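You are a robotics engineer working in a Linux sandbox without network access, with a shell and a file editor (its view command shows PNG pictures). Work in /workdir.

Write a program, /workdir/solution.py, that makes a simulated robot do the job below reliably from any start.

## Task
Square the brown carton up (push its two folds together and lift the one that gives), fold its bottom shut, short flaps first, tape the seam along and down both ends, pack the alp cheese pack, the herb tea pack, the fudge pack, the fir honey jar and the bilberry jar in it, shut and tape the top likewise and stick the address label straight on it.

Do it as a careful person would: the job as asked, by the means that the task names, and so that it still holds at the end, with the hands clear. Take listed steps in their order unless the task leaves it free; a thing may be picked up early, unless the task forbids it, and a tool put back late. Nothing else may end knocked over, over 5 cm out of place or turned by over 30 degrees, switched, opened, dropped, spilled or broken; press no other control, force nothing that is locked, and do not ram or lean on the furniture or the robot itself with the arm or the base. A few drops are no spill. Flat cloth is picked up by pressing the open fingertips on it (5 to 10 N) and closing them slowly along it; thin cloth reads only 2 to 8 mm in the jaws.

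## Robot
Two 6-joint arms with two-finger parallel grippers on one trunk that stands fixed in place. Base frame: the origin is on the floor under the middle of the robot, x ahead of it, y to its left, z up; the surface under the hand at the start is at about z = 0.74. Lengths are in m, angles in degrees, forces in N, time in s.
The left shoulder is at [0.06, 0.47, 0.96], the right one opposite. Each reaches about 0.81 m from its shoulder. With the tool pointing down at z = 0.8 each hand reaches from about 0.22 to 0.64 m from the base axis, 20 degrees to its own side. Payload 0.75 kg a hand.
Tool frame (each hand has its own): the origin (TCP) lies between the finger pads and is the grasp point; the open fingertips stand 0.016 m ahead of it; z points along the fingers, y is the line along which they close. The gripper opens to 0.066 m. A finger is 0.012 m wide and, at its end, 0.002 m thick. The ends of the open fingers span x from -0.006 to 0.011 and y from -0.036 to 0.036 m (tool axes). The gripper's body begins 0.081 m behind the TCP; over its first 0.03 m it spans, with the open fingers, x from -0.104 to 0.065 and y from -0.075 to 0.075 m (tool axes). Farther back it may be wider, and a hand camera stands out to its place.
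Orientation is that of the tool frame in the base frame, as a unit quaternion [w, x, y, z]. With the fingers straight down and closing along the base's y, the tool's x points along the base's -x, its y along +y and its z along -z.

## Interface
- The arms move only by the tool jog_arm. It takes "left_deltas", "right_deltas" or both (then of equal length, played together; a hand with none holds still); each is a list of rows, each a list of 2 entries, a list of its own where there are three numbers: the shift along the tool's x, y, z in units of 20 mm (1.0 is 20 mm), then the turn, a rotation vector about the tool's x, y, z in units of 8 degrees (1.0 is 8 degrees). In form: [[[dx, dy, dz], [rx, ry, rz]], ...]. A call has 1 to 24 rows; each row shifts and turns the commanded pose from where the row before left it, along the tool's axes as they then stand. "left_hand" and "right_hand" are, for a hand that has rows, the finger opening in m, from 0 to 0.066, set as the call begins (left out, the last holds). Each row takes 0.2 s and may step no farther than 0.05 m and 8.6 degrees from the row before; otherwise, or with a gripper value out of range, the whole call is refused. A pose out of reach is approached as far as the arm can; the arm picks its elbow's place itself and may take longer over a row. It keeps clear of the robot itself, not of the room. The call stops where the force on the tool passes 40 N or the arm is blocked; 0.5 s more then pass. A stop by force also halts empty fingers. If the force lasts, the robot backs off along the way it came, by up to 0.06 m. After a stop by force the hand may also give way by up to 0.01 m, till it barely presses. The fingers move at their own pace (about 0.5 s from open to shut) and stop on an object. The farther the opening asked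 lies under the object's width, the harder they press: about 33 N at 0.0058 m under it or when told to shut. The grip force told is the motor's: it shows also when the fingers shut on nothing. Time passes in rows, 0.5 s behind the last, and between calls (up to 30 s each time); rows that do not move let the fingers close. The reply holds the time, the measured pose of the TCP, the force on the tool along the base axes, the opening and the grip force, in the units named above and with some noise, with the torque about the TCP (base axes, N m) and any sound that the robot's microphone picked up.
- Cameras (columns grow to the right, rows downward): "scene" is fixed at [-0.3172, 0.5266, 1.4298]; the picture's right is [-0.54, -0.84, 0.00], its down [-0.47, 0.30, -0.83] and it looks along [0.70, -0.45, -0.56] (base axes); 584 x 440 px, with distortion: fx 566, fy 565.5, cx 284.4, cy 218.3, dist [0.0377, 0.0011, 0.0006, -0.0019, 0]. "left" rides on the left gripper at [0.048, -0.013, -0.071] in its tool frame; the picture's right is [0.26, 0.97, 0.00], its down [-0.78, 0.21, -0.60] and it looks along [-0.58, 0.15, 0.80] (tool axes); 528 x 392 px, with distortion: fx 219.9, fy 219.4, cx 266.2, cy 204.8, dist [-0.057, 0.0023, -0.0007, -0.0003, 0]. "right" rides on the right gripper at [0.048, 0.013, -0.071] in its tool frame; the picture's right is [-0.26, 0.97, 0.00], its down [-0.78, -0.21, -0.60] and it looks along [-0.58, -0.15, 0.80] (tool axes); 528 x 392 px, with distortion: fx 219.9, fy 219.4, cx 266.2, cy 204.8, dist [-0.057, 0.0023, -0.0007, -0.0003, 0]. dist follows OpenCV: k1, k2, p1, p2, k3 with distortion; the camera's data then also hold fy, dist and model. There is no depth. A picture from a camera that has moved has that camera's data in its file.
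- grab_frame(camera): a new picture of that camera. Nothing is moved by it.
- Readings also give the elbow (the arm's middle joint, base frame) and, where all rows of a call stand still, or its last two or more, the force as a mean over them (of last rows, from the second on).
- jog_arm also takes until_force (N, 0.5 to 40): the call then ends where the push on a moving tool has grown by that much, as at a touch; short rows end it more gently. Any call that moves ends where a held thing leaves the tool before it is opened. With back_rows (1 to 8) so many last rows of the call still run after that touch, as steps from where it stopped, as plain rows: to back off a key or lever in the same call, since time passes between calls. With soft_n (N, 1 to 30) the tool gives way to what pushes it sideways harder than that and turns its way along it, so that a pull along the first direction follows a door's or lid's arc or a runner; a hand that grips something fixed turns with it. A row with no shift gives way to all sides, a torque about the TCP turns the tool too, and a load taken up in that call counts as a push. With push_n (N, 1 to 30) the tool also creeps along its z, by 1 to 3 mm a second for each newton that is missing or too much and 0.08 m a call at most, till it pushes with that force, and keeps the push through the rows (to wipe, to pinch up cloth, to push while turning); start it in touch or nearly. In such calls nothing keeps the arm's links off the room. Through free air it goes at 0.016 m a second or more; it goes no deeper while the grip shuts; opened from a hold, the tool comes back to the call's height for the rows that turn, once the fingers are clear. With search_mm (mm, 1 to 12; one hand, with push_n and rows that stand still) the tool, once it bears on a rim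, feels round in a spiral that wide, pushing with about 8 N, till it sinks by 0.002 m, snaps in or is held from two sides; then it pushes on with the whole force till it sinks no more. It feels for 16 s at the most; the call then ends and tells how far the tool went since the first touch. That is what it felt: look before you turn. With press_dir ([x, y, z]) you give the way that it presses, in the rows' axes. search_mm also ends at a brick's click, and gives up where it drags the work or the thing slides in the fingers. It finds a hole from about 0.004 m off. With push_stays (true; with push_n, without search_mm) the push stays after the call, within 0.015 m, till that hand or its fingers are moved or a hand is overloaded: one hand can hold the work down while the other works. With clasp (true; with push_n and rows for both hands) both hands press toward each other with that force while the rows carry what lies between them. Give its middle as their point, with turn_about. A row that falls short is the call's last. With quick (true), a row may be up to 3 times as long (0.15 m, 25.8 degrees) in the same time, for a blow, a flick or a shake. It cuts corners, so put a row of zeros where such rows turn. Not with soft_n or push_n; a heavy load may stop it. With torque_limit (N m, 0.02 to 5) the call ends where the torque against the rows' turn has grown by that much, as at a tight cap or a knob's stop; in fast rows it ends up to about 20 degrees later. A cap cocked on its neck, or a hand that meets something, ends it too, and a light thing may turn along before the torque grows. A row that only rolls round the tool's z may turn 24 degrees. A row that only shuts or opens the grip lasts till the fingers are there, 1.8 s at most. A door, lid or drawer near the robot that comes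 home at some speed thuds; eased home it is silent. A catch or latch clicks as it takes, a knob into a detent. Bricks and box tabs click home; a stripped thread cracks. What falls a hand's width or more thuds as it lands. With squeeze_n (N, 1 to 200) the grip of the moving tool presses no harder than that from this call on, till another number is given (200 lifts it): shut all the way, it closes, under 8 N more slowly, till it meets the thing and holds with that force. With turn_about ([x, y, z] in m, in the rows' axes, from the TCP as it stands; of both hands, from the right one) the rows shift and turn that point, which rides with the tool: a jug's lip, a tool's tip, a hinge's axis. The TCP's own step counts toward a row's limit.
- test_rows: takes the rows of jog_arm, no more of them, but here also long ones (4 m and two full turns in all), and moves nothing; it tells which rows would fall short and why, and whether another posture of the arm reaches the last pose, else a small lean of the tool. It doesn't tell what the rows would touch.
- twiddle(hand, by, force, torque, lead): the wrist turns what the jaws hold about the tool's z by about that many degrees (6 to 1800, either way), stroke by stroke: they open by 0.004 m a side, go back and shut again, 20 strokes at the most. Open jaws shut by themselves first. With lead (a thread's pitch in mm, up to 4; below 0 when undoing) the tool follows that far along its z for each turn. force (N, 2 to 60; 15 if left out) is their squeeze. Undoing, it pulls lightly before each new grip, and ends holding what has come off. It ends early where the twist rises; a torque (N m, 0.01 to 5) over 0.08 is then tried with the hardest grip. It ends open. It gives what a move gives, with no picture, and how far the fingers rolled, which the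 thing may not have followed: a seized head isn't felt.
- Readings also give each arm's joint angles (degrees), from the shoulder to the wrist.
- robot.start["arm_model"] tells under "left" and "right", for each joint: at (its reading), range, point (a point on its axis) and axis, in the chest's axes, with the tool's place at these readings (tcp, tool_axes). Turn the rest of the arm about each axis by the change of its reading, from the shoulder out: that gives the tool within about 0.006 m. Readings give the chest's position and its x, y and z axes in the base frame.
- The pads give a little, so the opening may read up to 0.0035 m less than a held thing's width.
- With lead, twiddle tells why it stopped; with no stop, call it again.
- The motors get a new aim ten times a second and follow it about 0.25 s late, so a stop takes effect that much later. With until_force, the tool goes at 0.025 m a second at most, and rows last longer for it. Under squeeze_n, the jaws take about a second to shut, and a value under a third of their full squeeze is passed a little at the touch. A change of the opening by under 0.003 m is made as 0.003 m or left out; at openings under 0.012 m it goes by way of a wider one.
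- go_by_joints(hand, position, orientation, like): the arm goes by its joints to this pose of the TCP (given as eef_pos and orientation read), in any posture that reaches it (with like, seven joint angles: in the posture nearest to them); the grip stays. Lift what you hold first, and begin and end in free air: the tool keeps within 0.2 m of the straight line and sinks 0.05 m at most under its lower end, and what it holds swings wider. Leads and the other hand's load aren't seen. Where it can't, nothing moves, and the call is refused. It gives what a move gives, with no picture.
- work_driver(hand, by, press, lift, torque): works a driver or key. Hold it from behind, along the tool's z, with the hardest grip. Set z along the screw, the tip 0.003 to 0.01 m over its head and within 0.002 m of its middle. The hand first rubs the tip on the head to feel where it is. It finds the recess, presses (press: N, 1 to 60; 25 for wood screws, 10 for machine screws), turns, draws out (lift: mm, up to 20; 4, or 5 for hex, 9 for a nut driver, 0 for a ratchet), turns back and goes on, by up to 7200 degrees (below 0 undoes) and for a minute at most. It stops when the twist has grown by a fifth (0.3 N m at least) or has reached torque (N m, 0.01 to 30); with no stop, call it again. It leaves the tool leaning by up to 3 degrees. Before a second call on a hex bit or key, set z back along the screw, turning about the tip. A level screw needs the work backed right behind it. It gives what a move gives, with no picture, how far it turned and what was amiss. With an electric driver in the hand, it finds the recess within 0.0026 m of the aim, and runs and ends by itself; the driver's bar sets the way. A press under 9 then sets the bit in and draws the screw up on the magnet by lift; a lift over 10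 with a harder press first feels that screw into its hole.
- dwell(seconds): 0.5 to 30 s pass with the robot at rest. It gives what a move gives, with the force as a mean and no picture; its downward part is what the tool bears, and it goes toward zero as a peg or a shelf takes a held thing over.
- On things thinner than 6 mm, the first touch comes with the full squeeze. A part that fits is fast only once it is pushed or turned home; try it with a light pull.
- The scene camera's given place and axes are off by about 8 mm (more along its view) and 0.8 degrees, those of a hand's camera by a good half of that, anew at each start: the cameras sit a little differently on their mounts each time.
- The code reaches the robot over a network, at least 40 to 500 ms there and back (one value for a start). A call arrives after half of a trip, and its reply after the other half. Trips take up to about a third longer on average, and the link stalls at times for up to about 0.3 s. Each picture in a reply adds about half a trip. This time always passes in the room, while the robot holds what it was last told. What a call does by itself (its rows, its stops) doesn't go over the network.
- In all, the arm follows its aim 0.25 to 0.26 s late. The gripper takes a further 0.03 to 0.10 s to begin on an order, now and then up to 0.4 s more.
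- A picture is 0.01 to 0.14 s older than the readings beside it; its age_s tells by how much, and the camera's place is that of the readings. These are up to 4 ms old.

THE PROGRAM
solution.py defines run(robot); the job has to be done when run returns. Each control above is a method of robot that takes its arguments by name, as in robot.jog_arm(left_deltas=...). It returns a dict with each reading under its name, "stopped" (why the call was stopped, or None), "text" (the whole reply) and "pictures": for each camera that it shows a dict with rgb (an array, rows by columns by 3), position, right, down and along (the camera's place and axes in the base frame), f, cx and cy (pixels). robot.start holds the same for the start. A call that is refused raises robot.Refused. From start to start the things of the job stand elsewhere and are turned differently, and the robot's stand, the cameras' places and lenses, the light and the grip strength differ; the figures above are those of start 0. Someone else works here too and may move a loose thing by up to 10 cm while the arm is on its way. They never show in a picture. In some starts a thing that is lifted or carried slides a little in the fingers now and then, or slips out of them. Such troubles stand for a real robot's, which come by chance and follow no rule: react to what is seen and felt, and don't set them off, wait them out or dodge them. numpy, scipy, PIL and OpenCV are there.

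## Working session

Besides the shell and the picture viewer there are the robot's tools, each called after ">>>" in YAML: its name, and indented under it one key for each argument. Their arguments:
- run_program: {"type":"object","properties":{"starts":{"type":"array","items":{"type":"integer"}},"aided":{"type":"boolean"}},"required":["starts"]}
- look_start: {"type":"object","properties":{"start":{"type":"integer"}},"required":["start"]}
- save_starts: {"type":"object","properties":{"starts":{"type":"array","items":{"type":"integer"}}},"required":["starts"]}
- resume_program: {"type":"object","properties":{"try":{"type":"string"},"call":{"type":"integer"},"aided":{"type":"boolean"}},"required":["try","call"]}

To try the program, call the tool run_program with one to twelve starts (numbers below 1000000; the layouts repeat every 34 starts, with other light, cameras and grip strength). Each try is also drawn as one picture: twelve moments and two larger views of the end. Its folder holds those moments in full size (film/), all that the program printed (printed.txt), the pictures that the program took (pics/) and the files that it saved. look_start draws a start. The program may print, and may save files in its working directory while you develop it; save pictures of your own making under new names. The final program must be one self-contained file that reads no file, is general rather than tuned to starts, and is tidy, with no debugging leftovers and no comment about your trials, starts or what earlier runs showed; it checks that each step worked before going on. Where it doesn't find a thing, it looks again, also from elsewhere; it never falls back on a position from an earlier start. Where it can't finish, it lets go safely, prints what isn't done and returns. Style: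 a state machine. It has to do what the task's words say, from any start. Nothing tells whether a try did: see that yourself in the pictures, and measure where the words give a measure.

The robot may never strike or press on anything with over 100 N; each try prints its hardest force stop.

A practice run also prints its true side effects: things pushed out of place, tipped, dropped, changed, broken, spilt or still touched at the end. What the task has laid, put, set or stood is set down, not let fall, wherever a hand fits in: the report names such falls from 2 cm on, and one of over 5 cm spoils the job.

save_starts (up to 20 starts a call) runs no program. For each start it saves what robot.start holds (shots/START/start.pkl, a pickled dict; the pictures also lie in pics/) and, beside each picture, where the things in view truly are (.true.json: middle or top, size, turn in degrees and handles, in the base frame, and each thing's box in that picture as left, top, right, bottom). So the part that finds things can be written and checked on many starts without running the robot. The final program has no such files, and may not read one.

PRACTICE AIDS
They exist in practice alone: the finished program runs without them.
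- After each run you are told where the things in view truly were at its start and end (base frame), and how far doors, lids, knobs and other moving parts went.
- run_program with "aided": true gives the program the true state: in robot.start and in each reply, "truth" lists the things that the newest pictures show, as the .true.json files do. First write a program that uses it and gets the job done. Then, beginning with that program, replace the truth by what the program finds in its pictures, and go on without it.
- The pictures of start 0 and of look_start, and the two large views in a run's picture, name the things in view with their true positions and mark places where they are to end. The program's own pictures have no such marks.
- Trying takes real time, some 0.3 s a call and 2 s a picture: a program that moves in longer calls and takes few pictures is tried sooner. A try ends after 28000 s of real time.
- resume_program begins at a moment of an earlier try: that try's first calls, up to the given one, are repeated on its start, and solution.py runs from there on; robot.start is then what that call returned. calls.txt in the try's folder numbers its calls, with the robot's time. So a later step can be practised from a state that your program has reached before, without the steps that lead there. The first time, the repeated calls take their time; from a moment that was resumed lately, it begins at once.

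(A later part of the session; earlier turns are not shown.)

```bash
cd /workdir; cat src/p3_things.py; sed -n 1,215p src/p1_arm.py
```

```text
# ---------------------------------------------------------------- the things

HALF_LENGTH, HALF_WIDTH, FLAP, BOARD = 0.12175, 0.08675, 0.086, 0.0035
HINGES = vec(0.052, 0.056, 0.052, 0.056)        # from the middle of the walls: end, side, end, side
END, SIDE, TOP = HALF_LENGTH + BOARD / 2, HALF_WIDTH + BOARD / 2, HINGES[1] + BOARD     # the outside, once it is shut


def panels(starts, ends, upper, lower):
    """The outer faces of four walls, anticlockwise round z, then of their upper and their lower flaps."""
    along = ends - starts
    outward = np.cross(unit(along), Z)
    faces = [(starts + BOARD / 2 * outward - HINGES[:, None] * Z, along, 2 * HINGES[:, None] * Z)]
    for up, angles in (Z, upper[:, None]), (-Z, lower[:, None]):
        normal = cos(angles) * outward + sin(angles) * up
        faces.append((starts + 0.003 * unit(along) + HINGES[:, None] * up + BOARD / 2 * normal,
                      along - 0.006 * unit(along), FLAP * (cos(angles) * up - sin(angles) * outward)))
    return np.concatenate([np.stack(face, 1) for face in faces])


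@dataclass
class Carton:
    """The opened carton. Its frame lies in the middle of the walls, with x along the seam and z out of one end.

    The flaps at that end, folded in by the angles in upper, are those at +x, +y, -x and -y.
    """
    frame: np.ndarray
    shear: float = 90.0
    upper: np.ndarray = field(default_factory=lambda: np.zeros(4))
    lower: np.ndarray = field(default_factory=lambda: np.zeros(4))

    @property
    def corners(self):
        return vec((1,), (1,), (-1,), (-1,)) * HALF_LENGTH * X + vec((-1,), (1,), (1,), (-1,)) * HALF_WIDTH * heading(self.shear)

    @property
    def shape(self):
        return placed(self.frame, panels(self.corners, np.roll(self.corners, -1, 0), self.upper, self.lower))

    @property
    def rims(self):
        """Points along the free edges of the upper flaps."""
        return np.concatenate(vec((1, 0, 1), (1, 0.5, 1), (1, 1, 1)) @ self.shape[4:8])

    @property
    def blocks(self):
        half = vec(HALF_LENGTH + HALF_WIDTH * abs(cos(self.shear)), HALF_WIDTH, HINGES[1]) + BOARD / 2
        return [Block(self.frame, half)] + self.panel_blocks[4:]

    @property
    def panel_blocks(self):
        return [Block(pose(corner + (a + b) / 2, axes_from(np.cross(a, b), b)),
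                      vec(np.linalg.norm(a), np.linalg.norm(b), BOARD) / 2) for corner, a, b in self.shape]

    def outward(self, flap):
        return self.frame[:3, :3] @ heading(90 * flap)

    def normal(self, flap, angle):
        """Straight out of the outer face of one of the upper flaps, when that is folded by an angle."""
        return cos(angle) * self.outward(flap) + sin(angle) * self.frame[:3, 2]

    def on_flap(self, flap, angle, radius, along=0.0, off=0.0):
        """A point over a flap's middle plane: radius from its crease, along the crease (x or y) and off the plane."""
        hinge = heading(90 * flap) * (HALF_LENGTH, HALF_WIDTH, 0) + HINGES[flap] * Z + along * (X if flap % 2 else Y)
        return carry(self.frame, hinge) + radius * self.normal(flap, angle + 90) + off * self.normal(flap, angle)

    def sought(self, views):
        """The carton shifted and turned to where its outline best shows in some views."""
        patch = vec(*itertools.product(*[np.arange(-2, 3) * 0.016] * 2, [0]))
        best, most = self, -np.inf
        for x, y, turn in itertools.product((-0.08, 0, 0.08), (-0.08, 0, 0.08), range(-40, 41, 8)):
            frame = pose(self.frame[:3, 3] + (x, y, 0), spin(Z, turn) @ self.frame[:3, :3])
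            scores = outline_score(views, "card", replace(self, frame=frame).shape, patch)
            if scores.max() > most:
                best, most = replace(self, frame=shifted(frame, patch[scores.argmax()])), scores.max()
        return best

    def flap_angle(self, views, flap, angles):
        """Of some angles, the one at which an upper flap shows best. In doubt it stays where it is thought to be."""
        def score(angle):
            shape = replace(self, upper=np.where(np.arange(4) == flap, angle, self.upper)).shape
            return sum(face_score(view, shape, 4 + flap) for view in views) - 0.25 * min(abs(angle - self.upper[flap]), 16)

        return max(angles, key=score)

    def found(self, views, hiders, shift, turn, shear, flaps):
        """The carton as it shows in some views, given how far each of its measures may be off, and the fit."""
        def model(values):
            rise = self.frame[2, 1] * HALF_WIDTH * (sin(self.shear + values[3]) - sin(self.shear))
            frame = pose(self.frame[:3, 3] + (*values[:2], rise), spin(Z, values[2]) @ self.frame[:3, :3])
            return Carton(frame, self.shear + values[3], self.upper + values[4:], self.lower)

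        spread = np.maximum(np.r_[shift, shift, turn, shear, np.zeros(4) + flaps], 1e-4)
        result = fit(views, lambda values: model(values).shape, "card", np.zeros(8), spread,
                     max(2 * shift, 0.02), 0.008, hiders, creases=True)
        return model(result.values), result


# The carton's axes when it lies with its bottom toward the robot.
LYING = np.column_stack([-Y, Z, -X])
FOLD = 0.205                # from the middle of the flat carton to either fold
FLAT = placed(pose(axes=LYING), panels(
    vec((0.035, 0.0022, 0), (0.205, 0.0123, 0), (-0.035, 0.0118, 0), (-0.205, 0.0018, 0)),
    vec((0.205, 0.0082, 0), (-0.035, 0.0123, 0), (-0.205, 0.0058, 0), (0.035, 0.0018, 0)), np.zeros(4), np.zeros(4)))


def lying(place, shear):
    return on_table(*place) @ pose((BOARD / 2 + HALF_WIDTH * sin(shear)) * Z, LYING)


def flat_of(carton):
    """Where the lying carton would be if it were folded flat."""
    middle = carry(carton.frame, (FOLD - 0.12 - HALF_WIDTH * cos(carton.shear)) * X)
    return vec(*middle[:2], azimuth(-carton.frame[:3, 2]))


def calibrate(views, cameras, guess):
    """Finds the flat carton, and with it the errors of the arms' readings and of the cameras' places."""
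    def share(camera, values):
        first = 3 + 12 * cameras.index(camera)
        return values[first:first + 6], values[first + 6:first + 12]

    spread = [0.03, 0.03, 5]
    for camera in cameras:
        spread += [3] * 6 + [0.003] * 3 + [0.4] * 3 if camera.arm else [1e-3] * 6 + [0.006] * 3 + [0.6] * 3
    result = fit(views, lambda values: placed(on_table(*values[:3]), FLAT), "card",
                 np.r_[guess, np.zeros(12 * len(cameras))], spread, reach=0.06,
                 place=lambda view, values: view.frame(*share(view.camera, values)))
    for camera in cameras:
        offsets, camera.correction = share(camera, result.values)
        if camera.arm:
            camera.arm.offsets = offsets
    return result



@dataclass(eq=False)
class Thing:
    """Something that stands on the table: how it looks, how big it is and where it was last seen."""
    name: str
    colour: str
    face: np.ndarray        # the level part of it that has this colour
    shape: np.ndarray
    low: np.ndarray         # two corners of a cuboid round it
    high: np.ndarray
    yaws: range
    outline: str = "anything"
    parts: tuple = ()       # smaller cuboids that fit it better
    squeeze: float = 15.0   # how hard it may be gripped
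    place: np.ndarray = None

    @property
    def frame(self):
        return on_table(*self.place)

    @property
    def block(self):
        return Block.spanning(self.low, self.high, self.frame)

    @property
    def blocks(self):
        return [Block.spanning(low, high, self.frame) for low, high in self.parts] or [self.block]

    def moved(self, move):
        """Its place after a shift, and a turn about its middle."""
        middle = (self.low + self.high) / 2
        return self.place + move + (spin(Z, self.place[2]) - spin(Z, self.place[2] + move[2])) @ middle

    def find(self, views, region, hiders=()):
        """Looks for the thing over some cells of the grid and keeps its place. Tells whether it was found."""
        best = 0.35
        for outline in dict.fromkeys((self.outline, self.colour)):
            cells = region
            for _ in range(3):
                *guess, score = spot(views, self.colour, outline, self.face, self.yaws, 0.015, cells)
                if score < 0.15:
                    break
                result = fit(views, lambda values: placed(on_table(*values), self.shape), self.outline, guess,
                             (0.015, 0.015, 15 if len(self.yaws) > 1 else 1e-3), 0.012, 0.005, hiders)
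                if result.support > best:
                    best, self.place = result.support, result.values
                if best > 0.55:
                    return True
                cells = cells & ~near(vec(*guess), 0.04)
        return best > 0.35


def pack(name, colour, length, width, height):
    low, high = vec(-length / 2, -width / 2, 0), vec(length / 2, width / 2, height)
    return Thing(name, colour, plate(low, high), cuboid(low, high), low, high, range(-90, 90, 10), squeeze=5.5)


def jar(name, colour):
    return Thing(name, colour, disc(0, 0, 0.049, 0.025), cylinder(0.0255, 0.004, 0.049),
                 vec(-0.026, -0.026, 0), vec(0.026, 0.026, 0.049), range(1))


def goods():
    return [pack("alp cheese pack", "yellow", 0.085, 0.052, 0.042), pack("herb tea pack", "green", 0.09, 0.05, 0.045),
            pack("fudge pack", "red", 0.08, 0.048, 0.032), jar("fir honey jar", "yellow"), jar("bilberry jar", "white")]


# The tape gun's frame has its origin on the side plate at the nose, z along the roller and x from the handle to the nose.
ROLL, ROLLER, ROLLER_RADIUS = vec(-0.112, 0.061, 0), vec(-0.006, 0.001, 0.029), 0.012
GUN = np.concatenate([
    cuboid((-0.294, 0.0235, 0.012), (-0.165, 0.0445, 0.046)),
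    placed(pose(ROLL), cylinder(0.0545, 0.004, 0.054)), placed(pose(ROLL), disc(0, 0, 0.004, 0.0545)),
    placed(pose(ROLLER), cylinder(ROLLER_RADIUS, -0.026, 0.027)), disc(*ROLLER[:2], 0.002, ROLLER_RADIUS),
    [((-0.06, 0.075, 0.005), (0.043, -0.08, 0), (0, 0, 0.048)),                 # the tape on its way to the roller
     ((-0.186, 0.075, 0.002), (0.106, 0, 0), (0, -0.058, 0)),                   # the side plate
     ((-0.003, 0.01, 0.002), (-0.077, 0.065, 0), (-0.1, 0, 0)),
     ((-0.186, 0.017, 0.002), (0.18, -0.02, 0), (0, 0.013, 0))]])
GUN_PARTS = (((-0.296, 0.022, 0), (-0.165, 0.047, 0.047)), ((-0.167, 0.01, 0), (-0.057, 0.095, 0.058)),
             ((-0.146, 0.005, 0), (-0.078, 0.116, 0.058)), ((-0.08, -0.015, 0), (0.015, 0.045, 0.058)))


def tape_gun():
    face = np.concatenate([plate((-0.294, 0.023), (-0.165, 0.045, 0.05)), disc(*ROLL[:2], 0.05, 0.048)])
    return Thing("tape gun", "red", face, GUN, vec(-0.296, -0.015, 0), vec(0.015, 0.117, 0.058), range(-60, 61, 4),
                 parts=GUN_PARTS)


# The label's frame has x along the label, from its free end toward the feeder's back.
FEEDER = 0.075
LABEL = plate((-0.057, -0.038), (0.057, 0.038, 0))


def address_label():
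    face = placed(pose(FEEDER * Z), LABEL)
    return Thing("address label", "white", face, face, vec(-0.035, -0.062, 0), vec(0.087, 0.062, FEEDER),
                 range(-60, 61, 6), "white")


def near(point, radius):
    """The cells of the grid round a point."""
    return np.linalg.norm(GRID[..., :2] - point[:2], axis=-1) < radius


def table_edge(views):
    """How far ahead the table begins."""
    table = plan_view(views, "table", TABLE)[:, np.abs(GRID[0, :, 1]) < 0.55] > 0.5
    return np.percentile(GRID[np.argmax(table[:, table.any(0)], 0), 0, 0], 25)


def leaflet_block(views, beyond):
    """The room that the leaflet takes up at the back of the table, found from the white along its foot."""
    white = (plan_view(views, "white", TABLE + 0.005) > 0.5) & (GRID[..., 0] > beyond) & (np.abs(GRID[..., 1]) < 0.45)
    cells = GRID[cv2.morphologyEx(white.astype(np.uint8), cv2.MORPH_OPEN, np.ones((1, 17))) > 0]
    foot = cells[:, 0].min() if len(cells) else GRID[-1, 0, 0]
    return Block.spanning((0, -0.36, -0.1), (0.2, 0.36, 0.31), pose((foot - 0.01, 0, TABLE), spin(Y, 22)))

# ---------------------------------------------------------------- the arms

UPPER_ARM, FOREARM, HAND, ELBOW_BEND = 0.30594, 0.3, 0.2, 11.31
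WRIST_REACH = 0.601
# The wrist stays bent to one side, because rows can't pass through its straight position.
JOINT_LOW = vec(-168, -98, 8, -168, 10, -168)
JOINT_HIGH = vec(168, 66, 172, 168, 121, 168)
JOINT_LEVER = np.radians(vec(0.5, 0.5, 0.4, 0.2, 0.2, 0.12))
JOINT_FRICTION = vec(0.1, 0.95, 0.48, 0.15, 0.15, 0.1)
JOINT_STIFFNESS = vec(160, 170, 150, 70, 45, 6)
FINGERTIP = 0.016
OPEN = 0.066
DOWN = axes_from(-Z, Y)
FINGER_RINGS = vec(0.001, 0.011, 0.023, 0.038, 0.055, 0.075)
TIP_BALLS = 12
HAND_BALLS = np.array([(0, y, -0.092, 0.02) for y in (-0.058, -0.03, 0, 0.03, 0.058)]
                      + [(0.05, y, -0.086, 0.017) for y in (-0.012, 0.012)]
                      + [(-0.082, 0, -0.12, 0.03), (-0.04, 0, -0.125, 0.026)]
                      + [(0, 0, z, 0.036) for z in (-0.128, -0.165, -0.2)])
NO_LOAD = np.zeros((0, 4))
ROBOT_BLOCKS = [Block.spanning((-0.3, -0.64, 0.6), (0.18, 0.64, 0.83)),
                Block.spanning((-0.26, -0.06, 0.8), (-0.14, 0.06, 1.8))]


def at_tip(point, axes):
    """The tool pose with the fingertips at a point."""
    return pose(point - FINGERTIP * axes[:, 2], axes)


def leaning(degrees, toward):
    """Tool axes, pointing down but for a lean toward an azimuth, the jaws closing in the plane of the lean."""
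    return spin(Z, toward + 90) @ spin(X, degrees) @ DOWN


def rolled(frame):
    """The same grip with the two fingers swapped."""
    return frame @ pose(axes=spin(Z, 180))


class Arm:
    """One arm: its kinematics, its shape and what it was last told."""

    def __init__(self, name):
        self.name = name
        self.mirror = -1 if name == "left" else 1
        self.shoulder = vec(0.06, -0.47 * self.mirror, 0.96)
        self.offsets = np.zeros(6)      # true joint angles less their readings
        self.read = np.zeros(6)         # the joint angles that the motors report
        self.aim = np.zeros(6)          # the true joint angles wanted
        self.sent = np.zeros(6)         # the command that is to bring them about
        self.drift = np.zeros(6)        # the way that each joint last moved
        self.push = np.zeros(3)         # the force that the hand is to exert
        self.push_point = FINGERTIP * Z
        self.gap = OPEN
        self.shunned = []               # joint angles at which the robot would not go on
        self.hold()

    def hold(self, frame=pose(axes=DOWN), balls=NO_LOAD, weight=0.0, max_tilt=120):
        """Notes what the hand holds: its frame in the tool's, balls round it, its weight and how far its z may tip."""
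        self.load = np.c_[carry(frame, balls[:, :3]), balls[:, 3]]
        self.weight, self.upward, self.max_tilt = weight, frame[:3, 2], max_tilt

    def chain(self, q):
        """The elbow, the wrist, and the axes of the base, the forearm and the tool."""
        base = spin(Z, self.mirror * q[..., 0])
        elbow = self.shoulder + UPPER_ARM * (base @ spin(Y, q[..., 1] + ELBOW_BEND))[..., 2]
        fore = base @ spin(Y, q[..., 1] + q[..., 2])
        tool = fore @ spin(Z, self.mirror * q[..., 3]) @ spin(Y, q[..., 4]) @ spin(Z, self.mirror * q[..., 5])
        return elbow, elbow + FOREARM * fore[..., 2], base, fore, tool

    def tool(self, q):
        _, wrist, _, _, axes = self.chain(q)
        return pose(wrist + HAND * axes[..., 2], axes)

    def joints(self, frames):
        """Joint angles for tool poses, and how far inside its range the arm stays (degrees or mm)."""
        frames = np.asarray(frames)
        span = frames[..., :3, 3] - HAND * frames[..., :3, 2] - self.shoulder
        reach = np.linalg.norm(span, axis=-1)
        fold = np.degrees(np.arccos(np.clip(
            (reach ** 2 - UPPER_ARM ** 2 - FOREARM ** 2) / (2 * UPPER_ARM * FOREARM), -1, 1)))
        upper = np.degrees(np.arccos(span[..., 2] / reach)
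                           - np.arctan2(FOREARM * sin(fold), UPPER_ARM + FOREARM * cos(fold)))
        m = np.swapaxes(spin(Z, azimuth(span)) @ spin(Y, upper + fold), -1, -2) @ frames[..., :3, :3]
        q = np.stack([self.mirror * azimuth(span), upper - ELBOW_BEND, fold + ELBOW_BEND,
                      self.mirror * azimuth(m[..., :, 2]), np.degrees(np.arccos(np.clip(m[..., 2, 2], -1, 1))),
                      self.mirror * np.degrees(np.arctan2(m[..., 2, 1], -m[..., 2, 0]))], -1)
        return q, np.minimum(np.minimum(q - JOINT_LOW, JOINT_HIGH - q).min(-1), 1000 * (WRIST_REACH - reach))

    def drawn_in(self, frame):
        """A tool pose, shifted toward the shoulder as far as is needed to bring it well within reach."""
        span = frame[:3, 3] - HAND * frame[:3, 2] - self.shoulder
        return shifted(frame, -unit(span) * max(np.linalg.norm(span) + 0.012 - WRIST_REACH, 0))

    def give(self, q, force):
        """How far the joints yield when the hand exerts a force."""
        elbow, wrist, base, fore, tool = self.chain(q)
        point = wrist + tool @ (HAND * Z + self.push_point)
        axes = [self.mirror * Z, base[:, 1], base[:, 1], self.mirror * fore[:, 2],
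                (fore @ spin(Z, self.mirror * q[3]))[:, 1], self.mirror * tool[:, 2]]
        pivots = np.array([self.shoulder, self.shoulder, elbow, wrist, wrist, wrist])
        return np.degrees(np.cross(axes, point - pivots) @ force / JOINT_STIFFNESS)

    def hand_balls(self, gap, load):
        """Balls (x, y, z, radius) that fill the hand and its load, in the tool frame, fingertips first."""
        radius = np.minimum(0.001 + 0.195 * FINGER_RINGS, 0.012)
        width = np.minimum(0.006 + 0.39 * FINGER_RINGS, 0.03) - radius
        fingers = [(a * w, b * (gap / 2 + r), FINGERTIP - d, r)
                   for d, r, w in zip(FINGER_RINGS, radius, width) for a in (-1, 1) for b in (-1, 1)]
        return np.vstack([fingers, HAND_BALLS, load])

    def balls(self, q, gap=None, load=None):
        """Centres and radii of balls that fill the arm, for each row of joint angles. The upper arm's come last."""
        hand = self.hand_balls(self.gap if gap is None else gap, self.load if load is None else load)
        elbow, wrist, _, _, tool = self.chain(np.atleast_2d(q))
        centres = [wrist[:, None] + (hand[:, :3] + HAND * Z) @ np.swapaxes(tool, 1, 2),
                   wrist[:, None] + vec(0.15, 0.3, 0.45, 0.6, 0.8)[:, None] * (elbow - wrist)[:, None],
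                   elbow[:, None] + vec(0, 0.25, 0.5, 0.75, 1)[:, None] * (self.shoulder - elbow)[:, None],
                   np.broadcast_to(self.shoulder - 0.08 * Z, (len(tool), 1, 3))]
        return np.concatenate(centres, 1), np.r_[hand[:, 3], [0.038] * 5, 0.055, 0.045, 0.045, 0.045, 0.08, 0.1]

    def apart(self, q, other, gap=None):
        """The room left to the balls of the other arm, for each row of joint angles."""
        centres, radii = self.balls(q, gap)
        distances = np.linalg.norm(centres[:, :, None] - other[0][:, None], axis=-1)
        return (distances - radii[:, None] - other[1]).min((1, 2)) - 0.008

    def rooms(self, q, blocks, other=None, gap=None, touching=False):
        """The room between the arm and each obstacle, for each row of joint angles.

        other holds the balls of the other arm. With touching, the fingertips and the load don't count.
        """
        centres, radii = self.balls(q, gap)
        moving = np.arange(len(radii) - 6)
        if touching:
            moving = np.r_[TIP_BALLS:len(moving) - 5 - len(self.load), moving[-5:]]
        points, sizes = centres[:, moving], radii[moving]
        room = [(block.distance(points) - sizes).min(1) for block in blocks + ROBOT_BLOCKS]
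        room.append((points[..., 2] - TABLE - sizes).min(1))
        own = np.linalg.norm(points[:, :-5, None] - centres[:, None, -5:], axis=-1)
        room.append((own - sizes[:-5, None] - radii[-5:]).min((1, 2)))
        if other is not None:
            room.append(self.apart(q, other, gap))
        return np.array(room)

    def clearance(self, *arguments):
        return self.rooms(*arguments).min(0)

    @property
    def where(self):
        """The tool's pose as measured."""
        return self.tool(self.read + self.offsets)

    @property
    def target(self):
        return self.tool(self.aim)

    @property
    def tip(self):
        return carry(self.where, FINGERTIP * Z)


def joint_line(points, spacing):
    """Evenly spaced joint angles along a chain of joint angles, both ends included."""
    points = np.array(points)
    along = np.r_[0, np.cumsum(np.linalg.norm(np.diff(points, axis=0) * JOINT_LEVER, axis=1) + 1e-9)]
    marks = np.linspace(0, along[-1], int(along[-1] / spacing) + 2)
    return np.column_stack([np.interp(marks, along, joint) for joint in points.T])


def find_route(arm, goal, blocks, other, gap):
    """A chain of joint angles from the arm's aim to a goal that keeps clear of everything, or None."""
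    ends = np.array([arm.aim, goal])
    end_rooms = arm.rooms(ends, blocks, other, gap)[:, None] - 0.003
    rng = np.random.default_rng(0)

    def clear(a, b):
        line = joint_line([a, b], 0.015)
        from_ends = np.linalg.norm((line[:, None] - ends) * JOINT_LEVER, axis=-1)
        wanted = np.minimum((end_rooms + 0.12 * from_ends).min(2), 0.022)
        return (np.all(arm.tool(line)[:, 2, :3] @ arm.upward > cos(arm.max_tilt))
                and np.all(arm.rooms(line, blocks, other, gap) > wanted))

    def length(chain):
        return np.linalg.norm(np.diff(chain, axis=0) * JOINT_LEVER, axis=1).sum()

    def shortened(chain):
        for _ in range(60):
            marks = joint_line(chain, 0.03)
            i, j = np.sort(rng.choice(len(marks), 2, replace=False))
            along = np.array([length(chain[:k + 1]) for k in range(len(chain))]) / length(chain) * (len(marks) - 1)
            shorter = np.vstack([chain[along < i], marks[[i, j]], chain[along > j + 1e-6]])
            if length(shorter) < length(chain) - 0.01 and clear(marks[i], marks[j]):
                chain = shorter
        return chain

    if clear(*ends):
        return ends
    trees = [[ends[:1]], [ends[1:]]]
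    for k in range(1200):
        grown, opposite = trees[k % 2], trees[1 - k % 2]
        if k < 12:
            sample = arm.joints(shifted(arm.tool(ends[k % 2]), 0.04 * (1 + k // 2) * Z))[0]
        else:
            sample = ends[0] + rng.uniform(-0.2, 1.2, 6) * (ends[1] - ends[0]) + rng.normal(0, 30, 6)
        sample = np.clip(sample, JOINT_LOW + (3, 3, 22, 3, 3, 3), JOINT_HIGH - 3)
        branch = min(grown, key=lambda chain: length([chain[-1], sample]))
        node = branch[-1] + (sample - branch[-1]) * min(1, rng.uniform(0.04, 0.3) / length([branch[-1], sample]))
        if not clear(branch[-1], node):
            continue
        grown.append(np.vstack([branch, node]))
        for meeting in sorted(opposite, key=lambda chain: length([chain[-1], node]))[:2]:
            if clear(node, meeting[-1]):
                chain = np.vstack([grown[-1], meeting[::-1]])
```

```bash
cd /workdir; ls shots/19/ shots/19/pics; cat shots/19/pics/*scene.true.json | head -c 2500; ls; ls runs | tail -5
```

```text
shots/19/:
pics
start.pkl

shots/19/pics:
000_left.json
000_left.png
000_left.true.json
000_right.json
000_right.png
000_right.true.json
000_scene.json
000_scene.png
000_scene.true.json
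{"time_s": 0.0, "things": [{"name": "brown carton", "centre": [0.454, 0.193, 0.742], "size": [0.24, 0.111, 0.004], "yaw": -85.0, "tilt": 0, "foot_top_z": [0.74, 0.743]}, {"name": "alp cheese pack", "centre": [0.413, 0.384, 0.761], "size": [0.085, 0.052, 0.042], "yaw": 50.0, "tilt": 0, "foot_top_z": [0.74, 0.782], "box": [234, 326, 273, 352]}, {"name": "brown carton inside", "top": [0.404, 0.189, 0.828], "size": [0.228, 0.158], "yaw": -85.0}, {"name": "herb tea pack", "centre": [0.594, 0.365, 0.762], "size": [0.09, 0.05, 0.045], "yaw": -34.0, "tilt": 0, "foot_top_z": [0.74, 0.785], "box": [193, 243, 223, 295]}, {"name": "fudge pack", "centre": [0.616, 0.505, 0.756], "size": [0.08, 0.048, 0.032], "yaw": 20.0, "tilt": 0, "foot_top_z": [0.74, 0.772], "box": [117, 283, 168, 328]}, {"name": "fir honey jar", "centre": [0.458, 0.491, 0.764], "size": [0.052, 0.052, 0.049], "yaw": 47.0, "tilt": 0, "foot_top_z": [0.74, 0.789], "box": [180, 344, 212, 380]}, {"name": "bilberry jar", "centre": [0.714, 0.472, 0.764], "size": [0.052, 0.052, 0.049], "yaw": -84.0, "tilt": 0, "foot_top_z": [0.74, 0.789], "box": [113, 242, 144, 274]}, {"name": "address label", "centre": [0.527, -0.366, 0.815], "size": [0.076, 0.114, 0.0], "yaw": -110.0, "tilt": 0, "foot_top_z": [0.814, 0.816], "box": [450, 71, 506, 115]}, {"name": "brown carton back bottom flap", "centre": [0.37, 0.015, 0.752], "handles": [[0.338, -0.027, 0.752]], "moves": "turns", "axis": [0.08, -1.0, 0.0], "pivot": [0.413, 0.019, 0.752], "now": 0.0, "shut_open": [90.0, 0.0], "box": [357, 199, 460, 298]}, {"name": "brown carton front bottom flap", "centre": [0.355, 0.185, 0.742], "handles": [[0.318, 0.22, 0.742]], "moves": "turns", "axis": [-0.08, 1.0, 0.0], "pivot": [0.398, 0.188, 0.742], "now": 0.0, "shut_open": [90.0, 0.0], "box": [357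, 270, 410, 325]}, {"name": "brown carton back wall", "centre": [0.468, 0.023, 0.752], "moves": "turns", "axis": [-1.0, -0.08, 0.0], "pivot": [0.478, -0.096, 0.75], "now": 178.0, "shut_open": [90.0, 0.0], "box": [316, 169, 429, 271]}, {"name": "brown carton left bottom flap", "centre": [0.356, 0.22, 0.749], "handles": [[0.324, 0.19, 0.75]], "moves": "turns", "axis": [0.08, -1.0, 0.03], "pivot": [0.399, 0.223, 0.749], "now": 0.0, "shut_open": [90.0, 0.0], "box": [333, 270, 387, 323]}, {"name": "brown carton left wall", "centre": [0.451, 0.228, 0.749], "moves": "turns", "axis": [-1.0, -0.08, 0.0], "pivot": [0.458, 0.143, 0.75], "now": 2.0, "shut_open": [90.0, 0.0], "box": [277, 237, 355, 290]}exp
pics
runs
shots
solution.py
src
src_ctx14
src_ctx15
start0
tmp
tools
073_start8
073_start9
074_start7
075_start7
076_start6
```

View /workdir/shots/19/pics/000_scene.png

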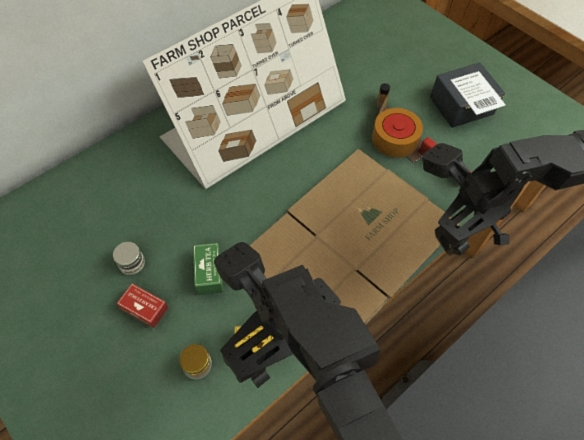

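```bash
cd /workdir; cp -r src src_ctx16; cat tools/dry.py; cat tools/dryall.sh; sed -n '/^def fake/,/^def [a-z_]*(/p' tools/off.py; cat tools/ed.py
```

```text
"""dry.py starts... : the whole job with perfect tracking and no perception, to find planning failures"""
import sys; sys.path.insert(0,'/workdir/tools')
exec(open('/workdir/tools/off.py').read())
import traceback
QUIET=os.environ.get('V') is None
_say=say
def say(*a):
    if not QUIET: _say(*a)
true_box=wall=lambda *a:''; true_gun=true_thing=true_label=lambda *a:''
class Refused(Exception): pass
def dry(st,jitter=0):
    c=fake(st,Job); b=c.body; c.robot=types.SimpleNamespace(Refused=Refused); rng=np.random.default_rng(st+100*jitter); notes=[]; c.gun_home=None
    c.minm=99
    def send(states,options):
        for arm,rows in states.items():
            m=arm.joints(arm.tool(rows[:,:6]))[1].min(); c.minm=min(c.minm,m)
            arm.sent,arm.aim,arm.drift,arm.push=np.split(rows[-1],[6,12,18]); arm.read=arm.aim.copy()
        b.reply['time']+=0.2*len(rows)+0.6
    b.send=send; b.reply=dict(time=0); b.force=lambda arm:np.zeros(3); b.feel=lambda d,*a:{arm:-0.004*Z for arm in d}
    for a in c.arms: a.read=a.aim=SURVEY[-1].copy(); a.sent=a.aim.copy()
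    def opening(arm):
        if arm.gap>0: return arm.gap
        if c.taken and arm is c.left: return 2*c.taken.high[1]
        return 0.02 if arm is c.right else 0.003
    b.opening=opening; c.snap=lambda *n:[None]*len(n); c.confirm=lambda *a:None
    def find_lying():
        centre=c.carton.frame[:3,3] if c.carton else on_table(*c.flat)[:3,3]; c.look_round(centre,0.36)
        if c.carton: c.carton=Carton(c.carton.frame,91); c.flat=flat_of(c.carton)
    c.find_lying=find_lying
    def find_carton(*a,**k):
        if jitter and c.moved: c.carton.frame=pose(c.carton.frame[:3,3]+(*rng.normal(0,0.004,2),0),spin(Z,rng.normal(0,1.5))@c.carton.frame[:3,:3])
        c.moved=False
    c.find_carton=find_carton; c.moved=False
    def flap_angle(s,views,flap,angles):
        if flap%2==0 and c.state=='fold_short_flaps' and not c.upright and s.upper[flap]>60 and jitter%2: return 76
        return s.upper[flap]
    Carton.flap_angle=flap_angle; Thing.find=lambda s,*a:True
    globals()['fit']=lambda views,model,colour,start,*a,**k:Fit(vec(*start),0,0.9,99)
    globals()['stripe_contrast']=lambda v,f,p,n:np.ones(len(p))
    def round_edge(stages,force,passed):
        for s in stages:
            c.roll([s],force,rest=0)
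            if s[0]>0.146 or s[0]<0 and s[1]>0.01: return True
    c.round_edge=round_edge
    _roll=c.roll
    def roll(stages,*a,**k):
        c.swerve=-0.8*wrist_flex(stages[-1][2]); return _roll(stages,*a,**k)
    c.roll=roll
    _pa=c.put_aside; c.put_aside=lambda:(notes.append('aside:'+c.taken.name[:4]),_pa())[1]
    c.state='gather'; f0=c.flat.copy(); t0=time.process_time()
    while c.state!='done':
        s=c.state; c.minm=99; c.moved=s in('stand_up','turn_over','fold_long_flaps','splay'); say('##',s)
        try: nxt=getattr(c,s)()
        except Trouble as e:
            notes.append(f"FAIL {s}{int(c.upright)}/{c.packed}: {e} {[f.name for f in traceback.extract_tb(e.__traceback__)][2:5]}"); break
        if c.minm<-5: notes.append(f'{s}{int(c.upright)} m{c.minm:.0f}')
        if s=='make_room' and (c.flat!=f0).any(): notes.append(f'drag{((c.flat-f0)*(100,100,1)).round()}'.replace('. ',' '))
        if s=='peel_label' and c.pinch[:2]!=(-65,35): notes.append(str(c.pinch))
        if s=='place_for_taping': f=c.carton.frame; notes.append(f"({f[0,3]*100:.0f},{f[1,3]*100:.0f},{azimuth(f[:3,0]):.0f} c{c.taping_costs([f])[0]:.1f})")
        if s==os.environ.get('U'): break
        order=[*STATES,'done']; c.state=nxt or order[order.index(s)+1]
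    print(st,f'{time.process_time()-t0:.0f}s',*notes,flush=True); return c
if __name__=='__main__':
    for st in sys.argv[1:]: dry(int(st),int(os.environ.get('J',0)))
#!/bin/bash
cd /workdir; export OMP_NUM_THREADS=1 OPENBLAS_NUM_THREADS=1; L=${@:-$(seq 0 33)}
echo $L | tr ' ' '\n' | xargs -P2 -n3 python3 tools/dry.py 2>&1 | sort -n > tmp/dry.txt; cat tmp/dry.txt
def fake(st,cls):
    sys.path.insert(0,'/workdir/tools'); import layouts as LY
    L=pickle.load(open('/workdir/tmp/lay.pkl','rb'))[st]; T={**L['T'],**LY.layout(st)}; c=cls(types.SimpleNamespace(start=pickle.load(open(f'/workdir/shots/{st}/start.pkl','rb'))))
    o,_,_,a=LY.carton(T); c.flat=np.r_[o,a]; c.loose=[]; c.missing=[]
    for g in c.goods+[c.gun,c.label]:
        t=T.get(g.name if g is not c.gun else 'red tape gun')
        if not t: c.missing.append(g.name); continue
        F=on_table(*t['centre'][:2],t['yaw']+90*(g is c.label))
        if g is c.gun: F=F@pose((0.141,-0.051,0))
        g.place=np.r_[F[:2,3],wrap(azimuth(F[:3,0]))]; c.loose.append(g)
    foot=T['leaflet']['centre'][0]-0.115 if 'leaflet' in T else 0.66
    c.edge=foot-0.42; c.fixed=[Block.spanning((0,-0.36,-0.1),(0.2,0.36,0.31),pose((foot-0.01,0,TABLE),spin(Y,22)))]
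    if L['leaflet'] is not None: c.edge=L['edge']; c.fixed[0].frame=L['leaflet']
    M=pickle.load(open('/workdir/tmp/lay2.pkl','rb'))[st]
    if L['leaflet'] is None:
        if 'leaflet' not in T:
            foot=max(M['leaflet'][0,3]-0.12,max(g.place[0] for g in c.goods)+0.07,c.flat[0]+0.24); c.fixed=[Block.spanning((0,-0.36,-0.1),(0.2,0.36,0.31),pose((foot-0.01,0,TABLE),spin(Y,22)))]
        c.edge=M['edge']
    if c.gun.place is None and M['gun'] is not None: c.gun.place=M['gun']; c.loose.append(c.gun)
    if c.gun.place is None: c.gun.place=c.flat+(0.18,-0.34,0); c.gun.place[2]=0; c.loose.append(c.gun)
    c.gun_home=c.gun.place
    for a in c.arms: a.aim=RESTING.copy()
    return c
class _Load(pickle.Unpickler):
    def persistent_load(s,name): return None if name=='tap' else globals()[name]
def snap(run,n): return _Load(open(f'/workdir/runs/{run}/snap_{n}.pkl','rb')).load()
def rep(f,a,b):
    f='/workdir/src/'+f; s=open(f).read(); assert s.count(a)==1,(f,s.count(a),a[:60]); open(f,'w').write(s.replace(a,b))
def between(f,a,z,b):
    f='/workdir/src/'+f; s=open(f).read(); assert s.count(a)==1,(f,s.count(a),a[:60]); i=s.index(a); j=s.index(z,i+1) if z else len(s); open(f,'w').write(s[:i]+b+s[j:])
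```

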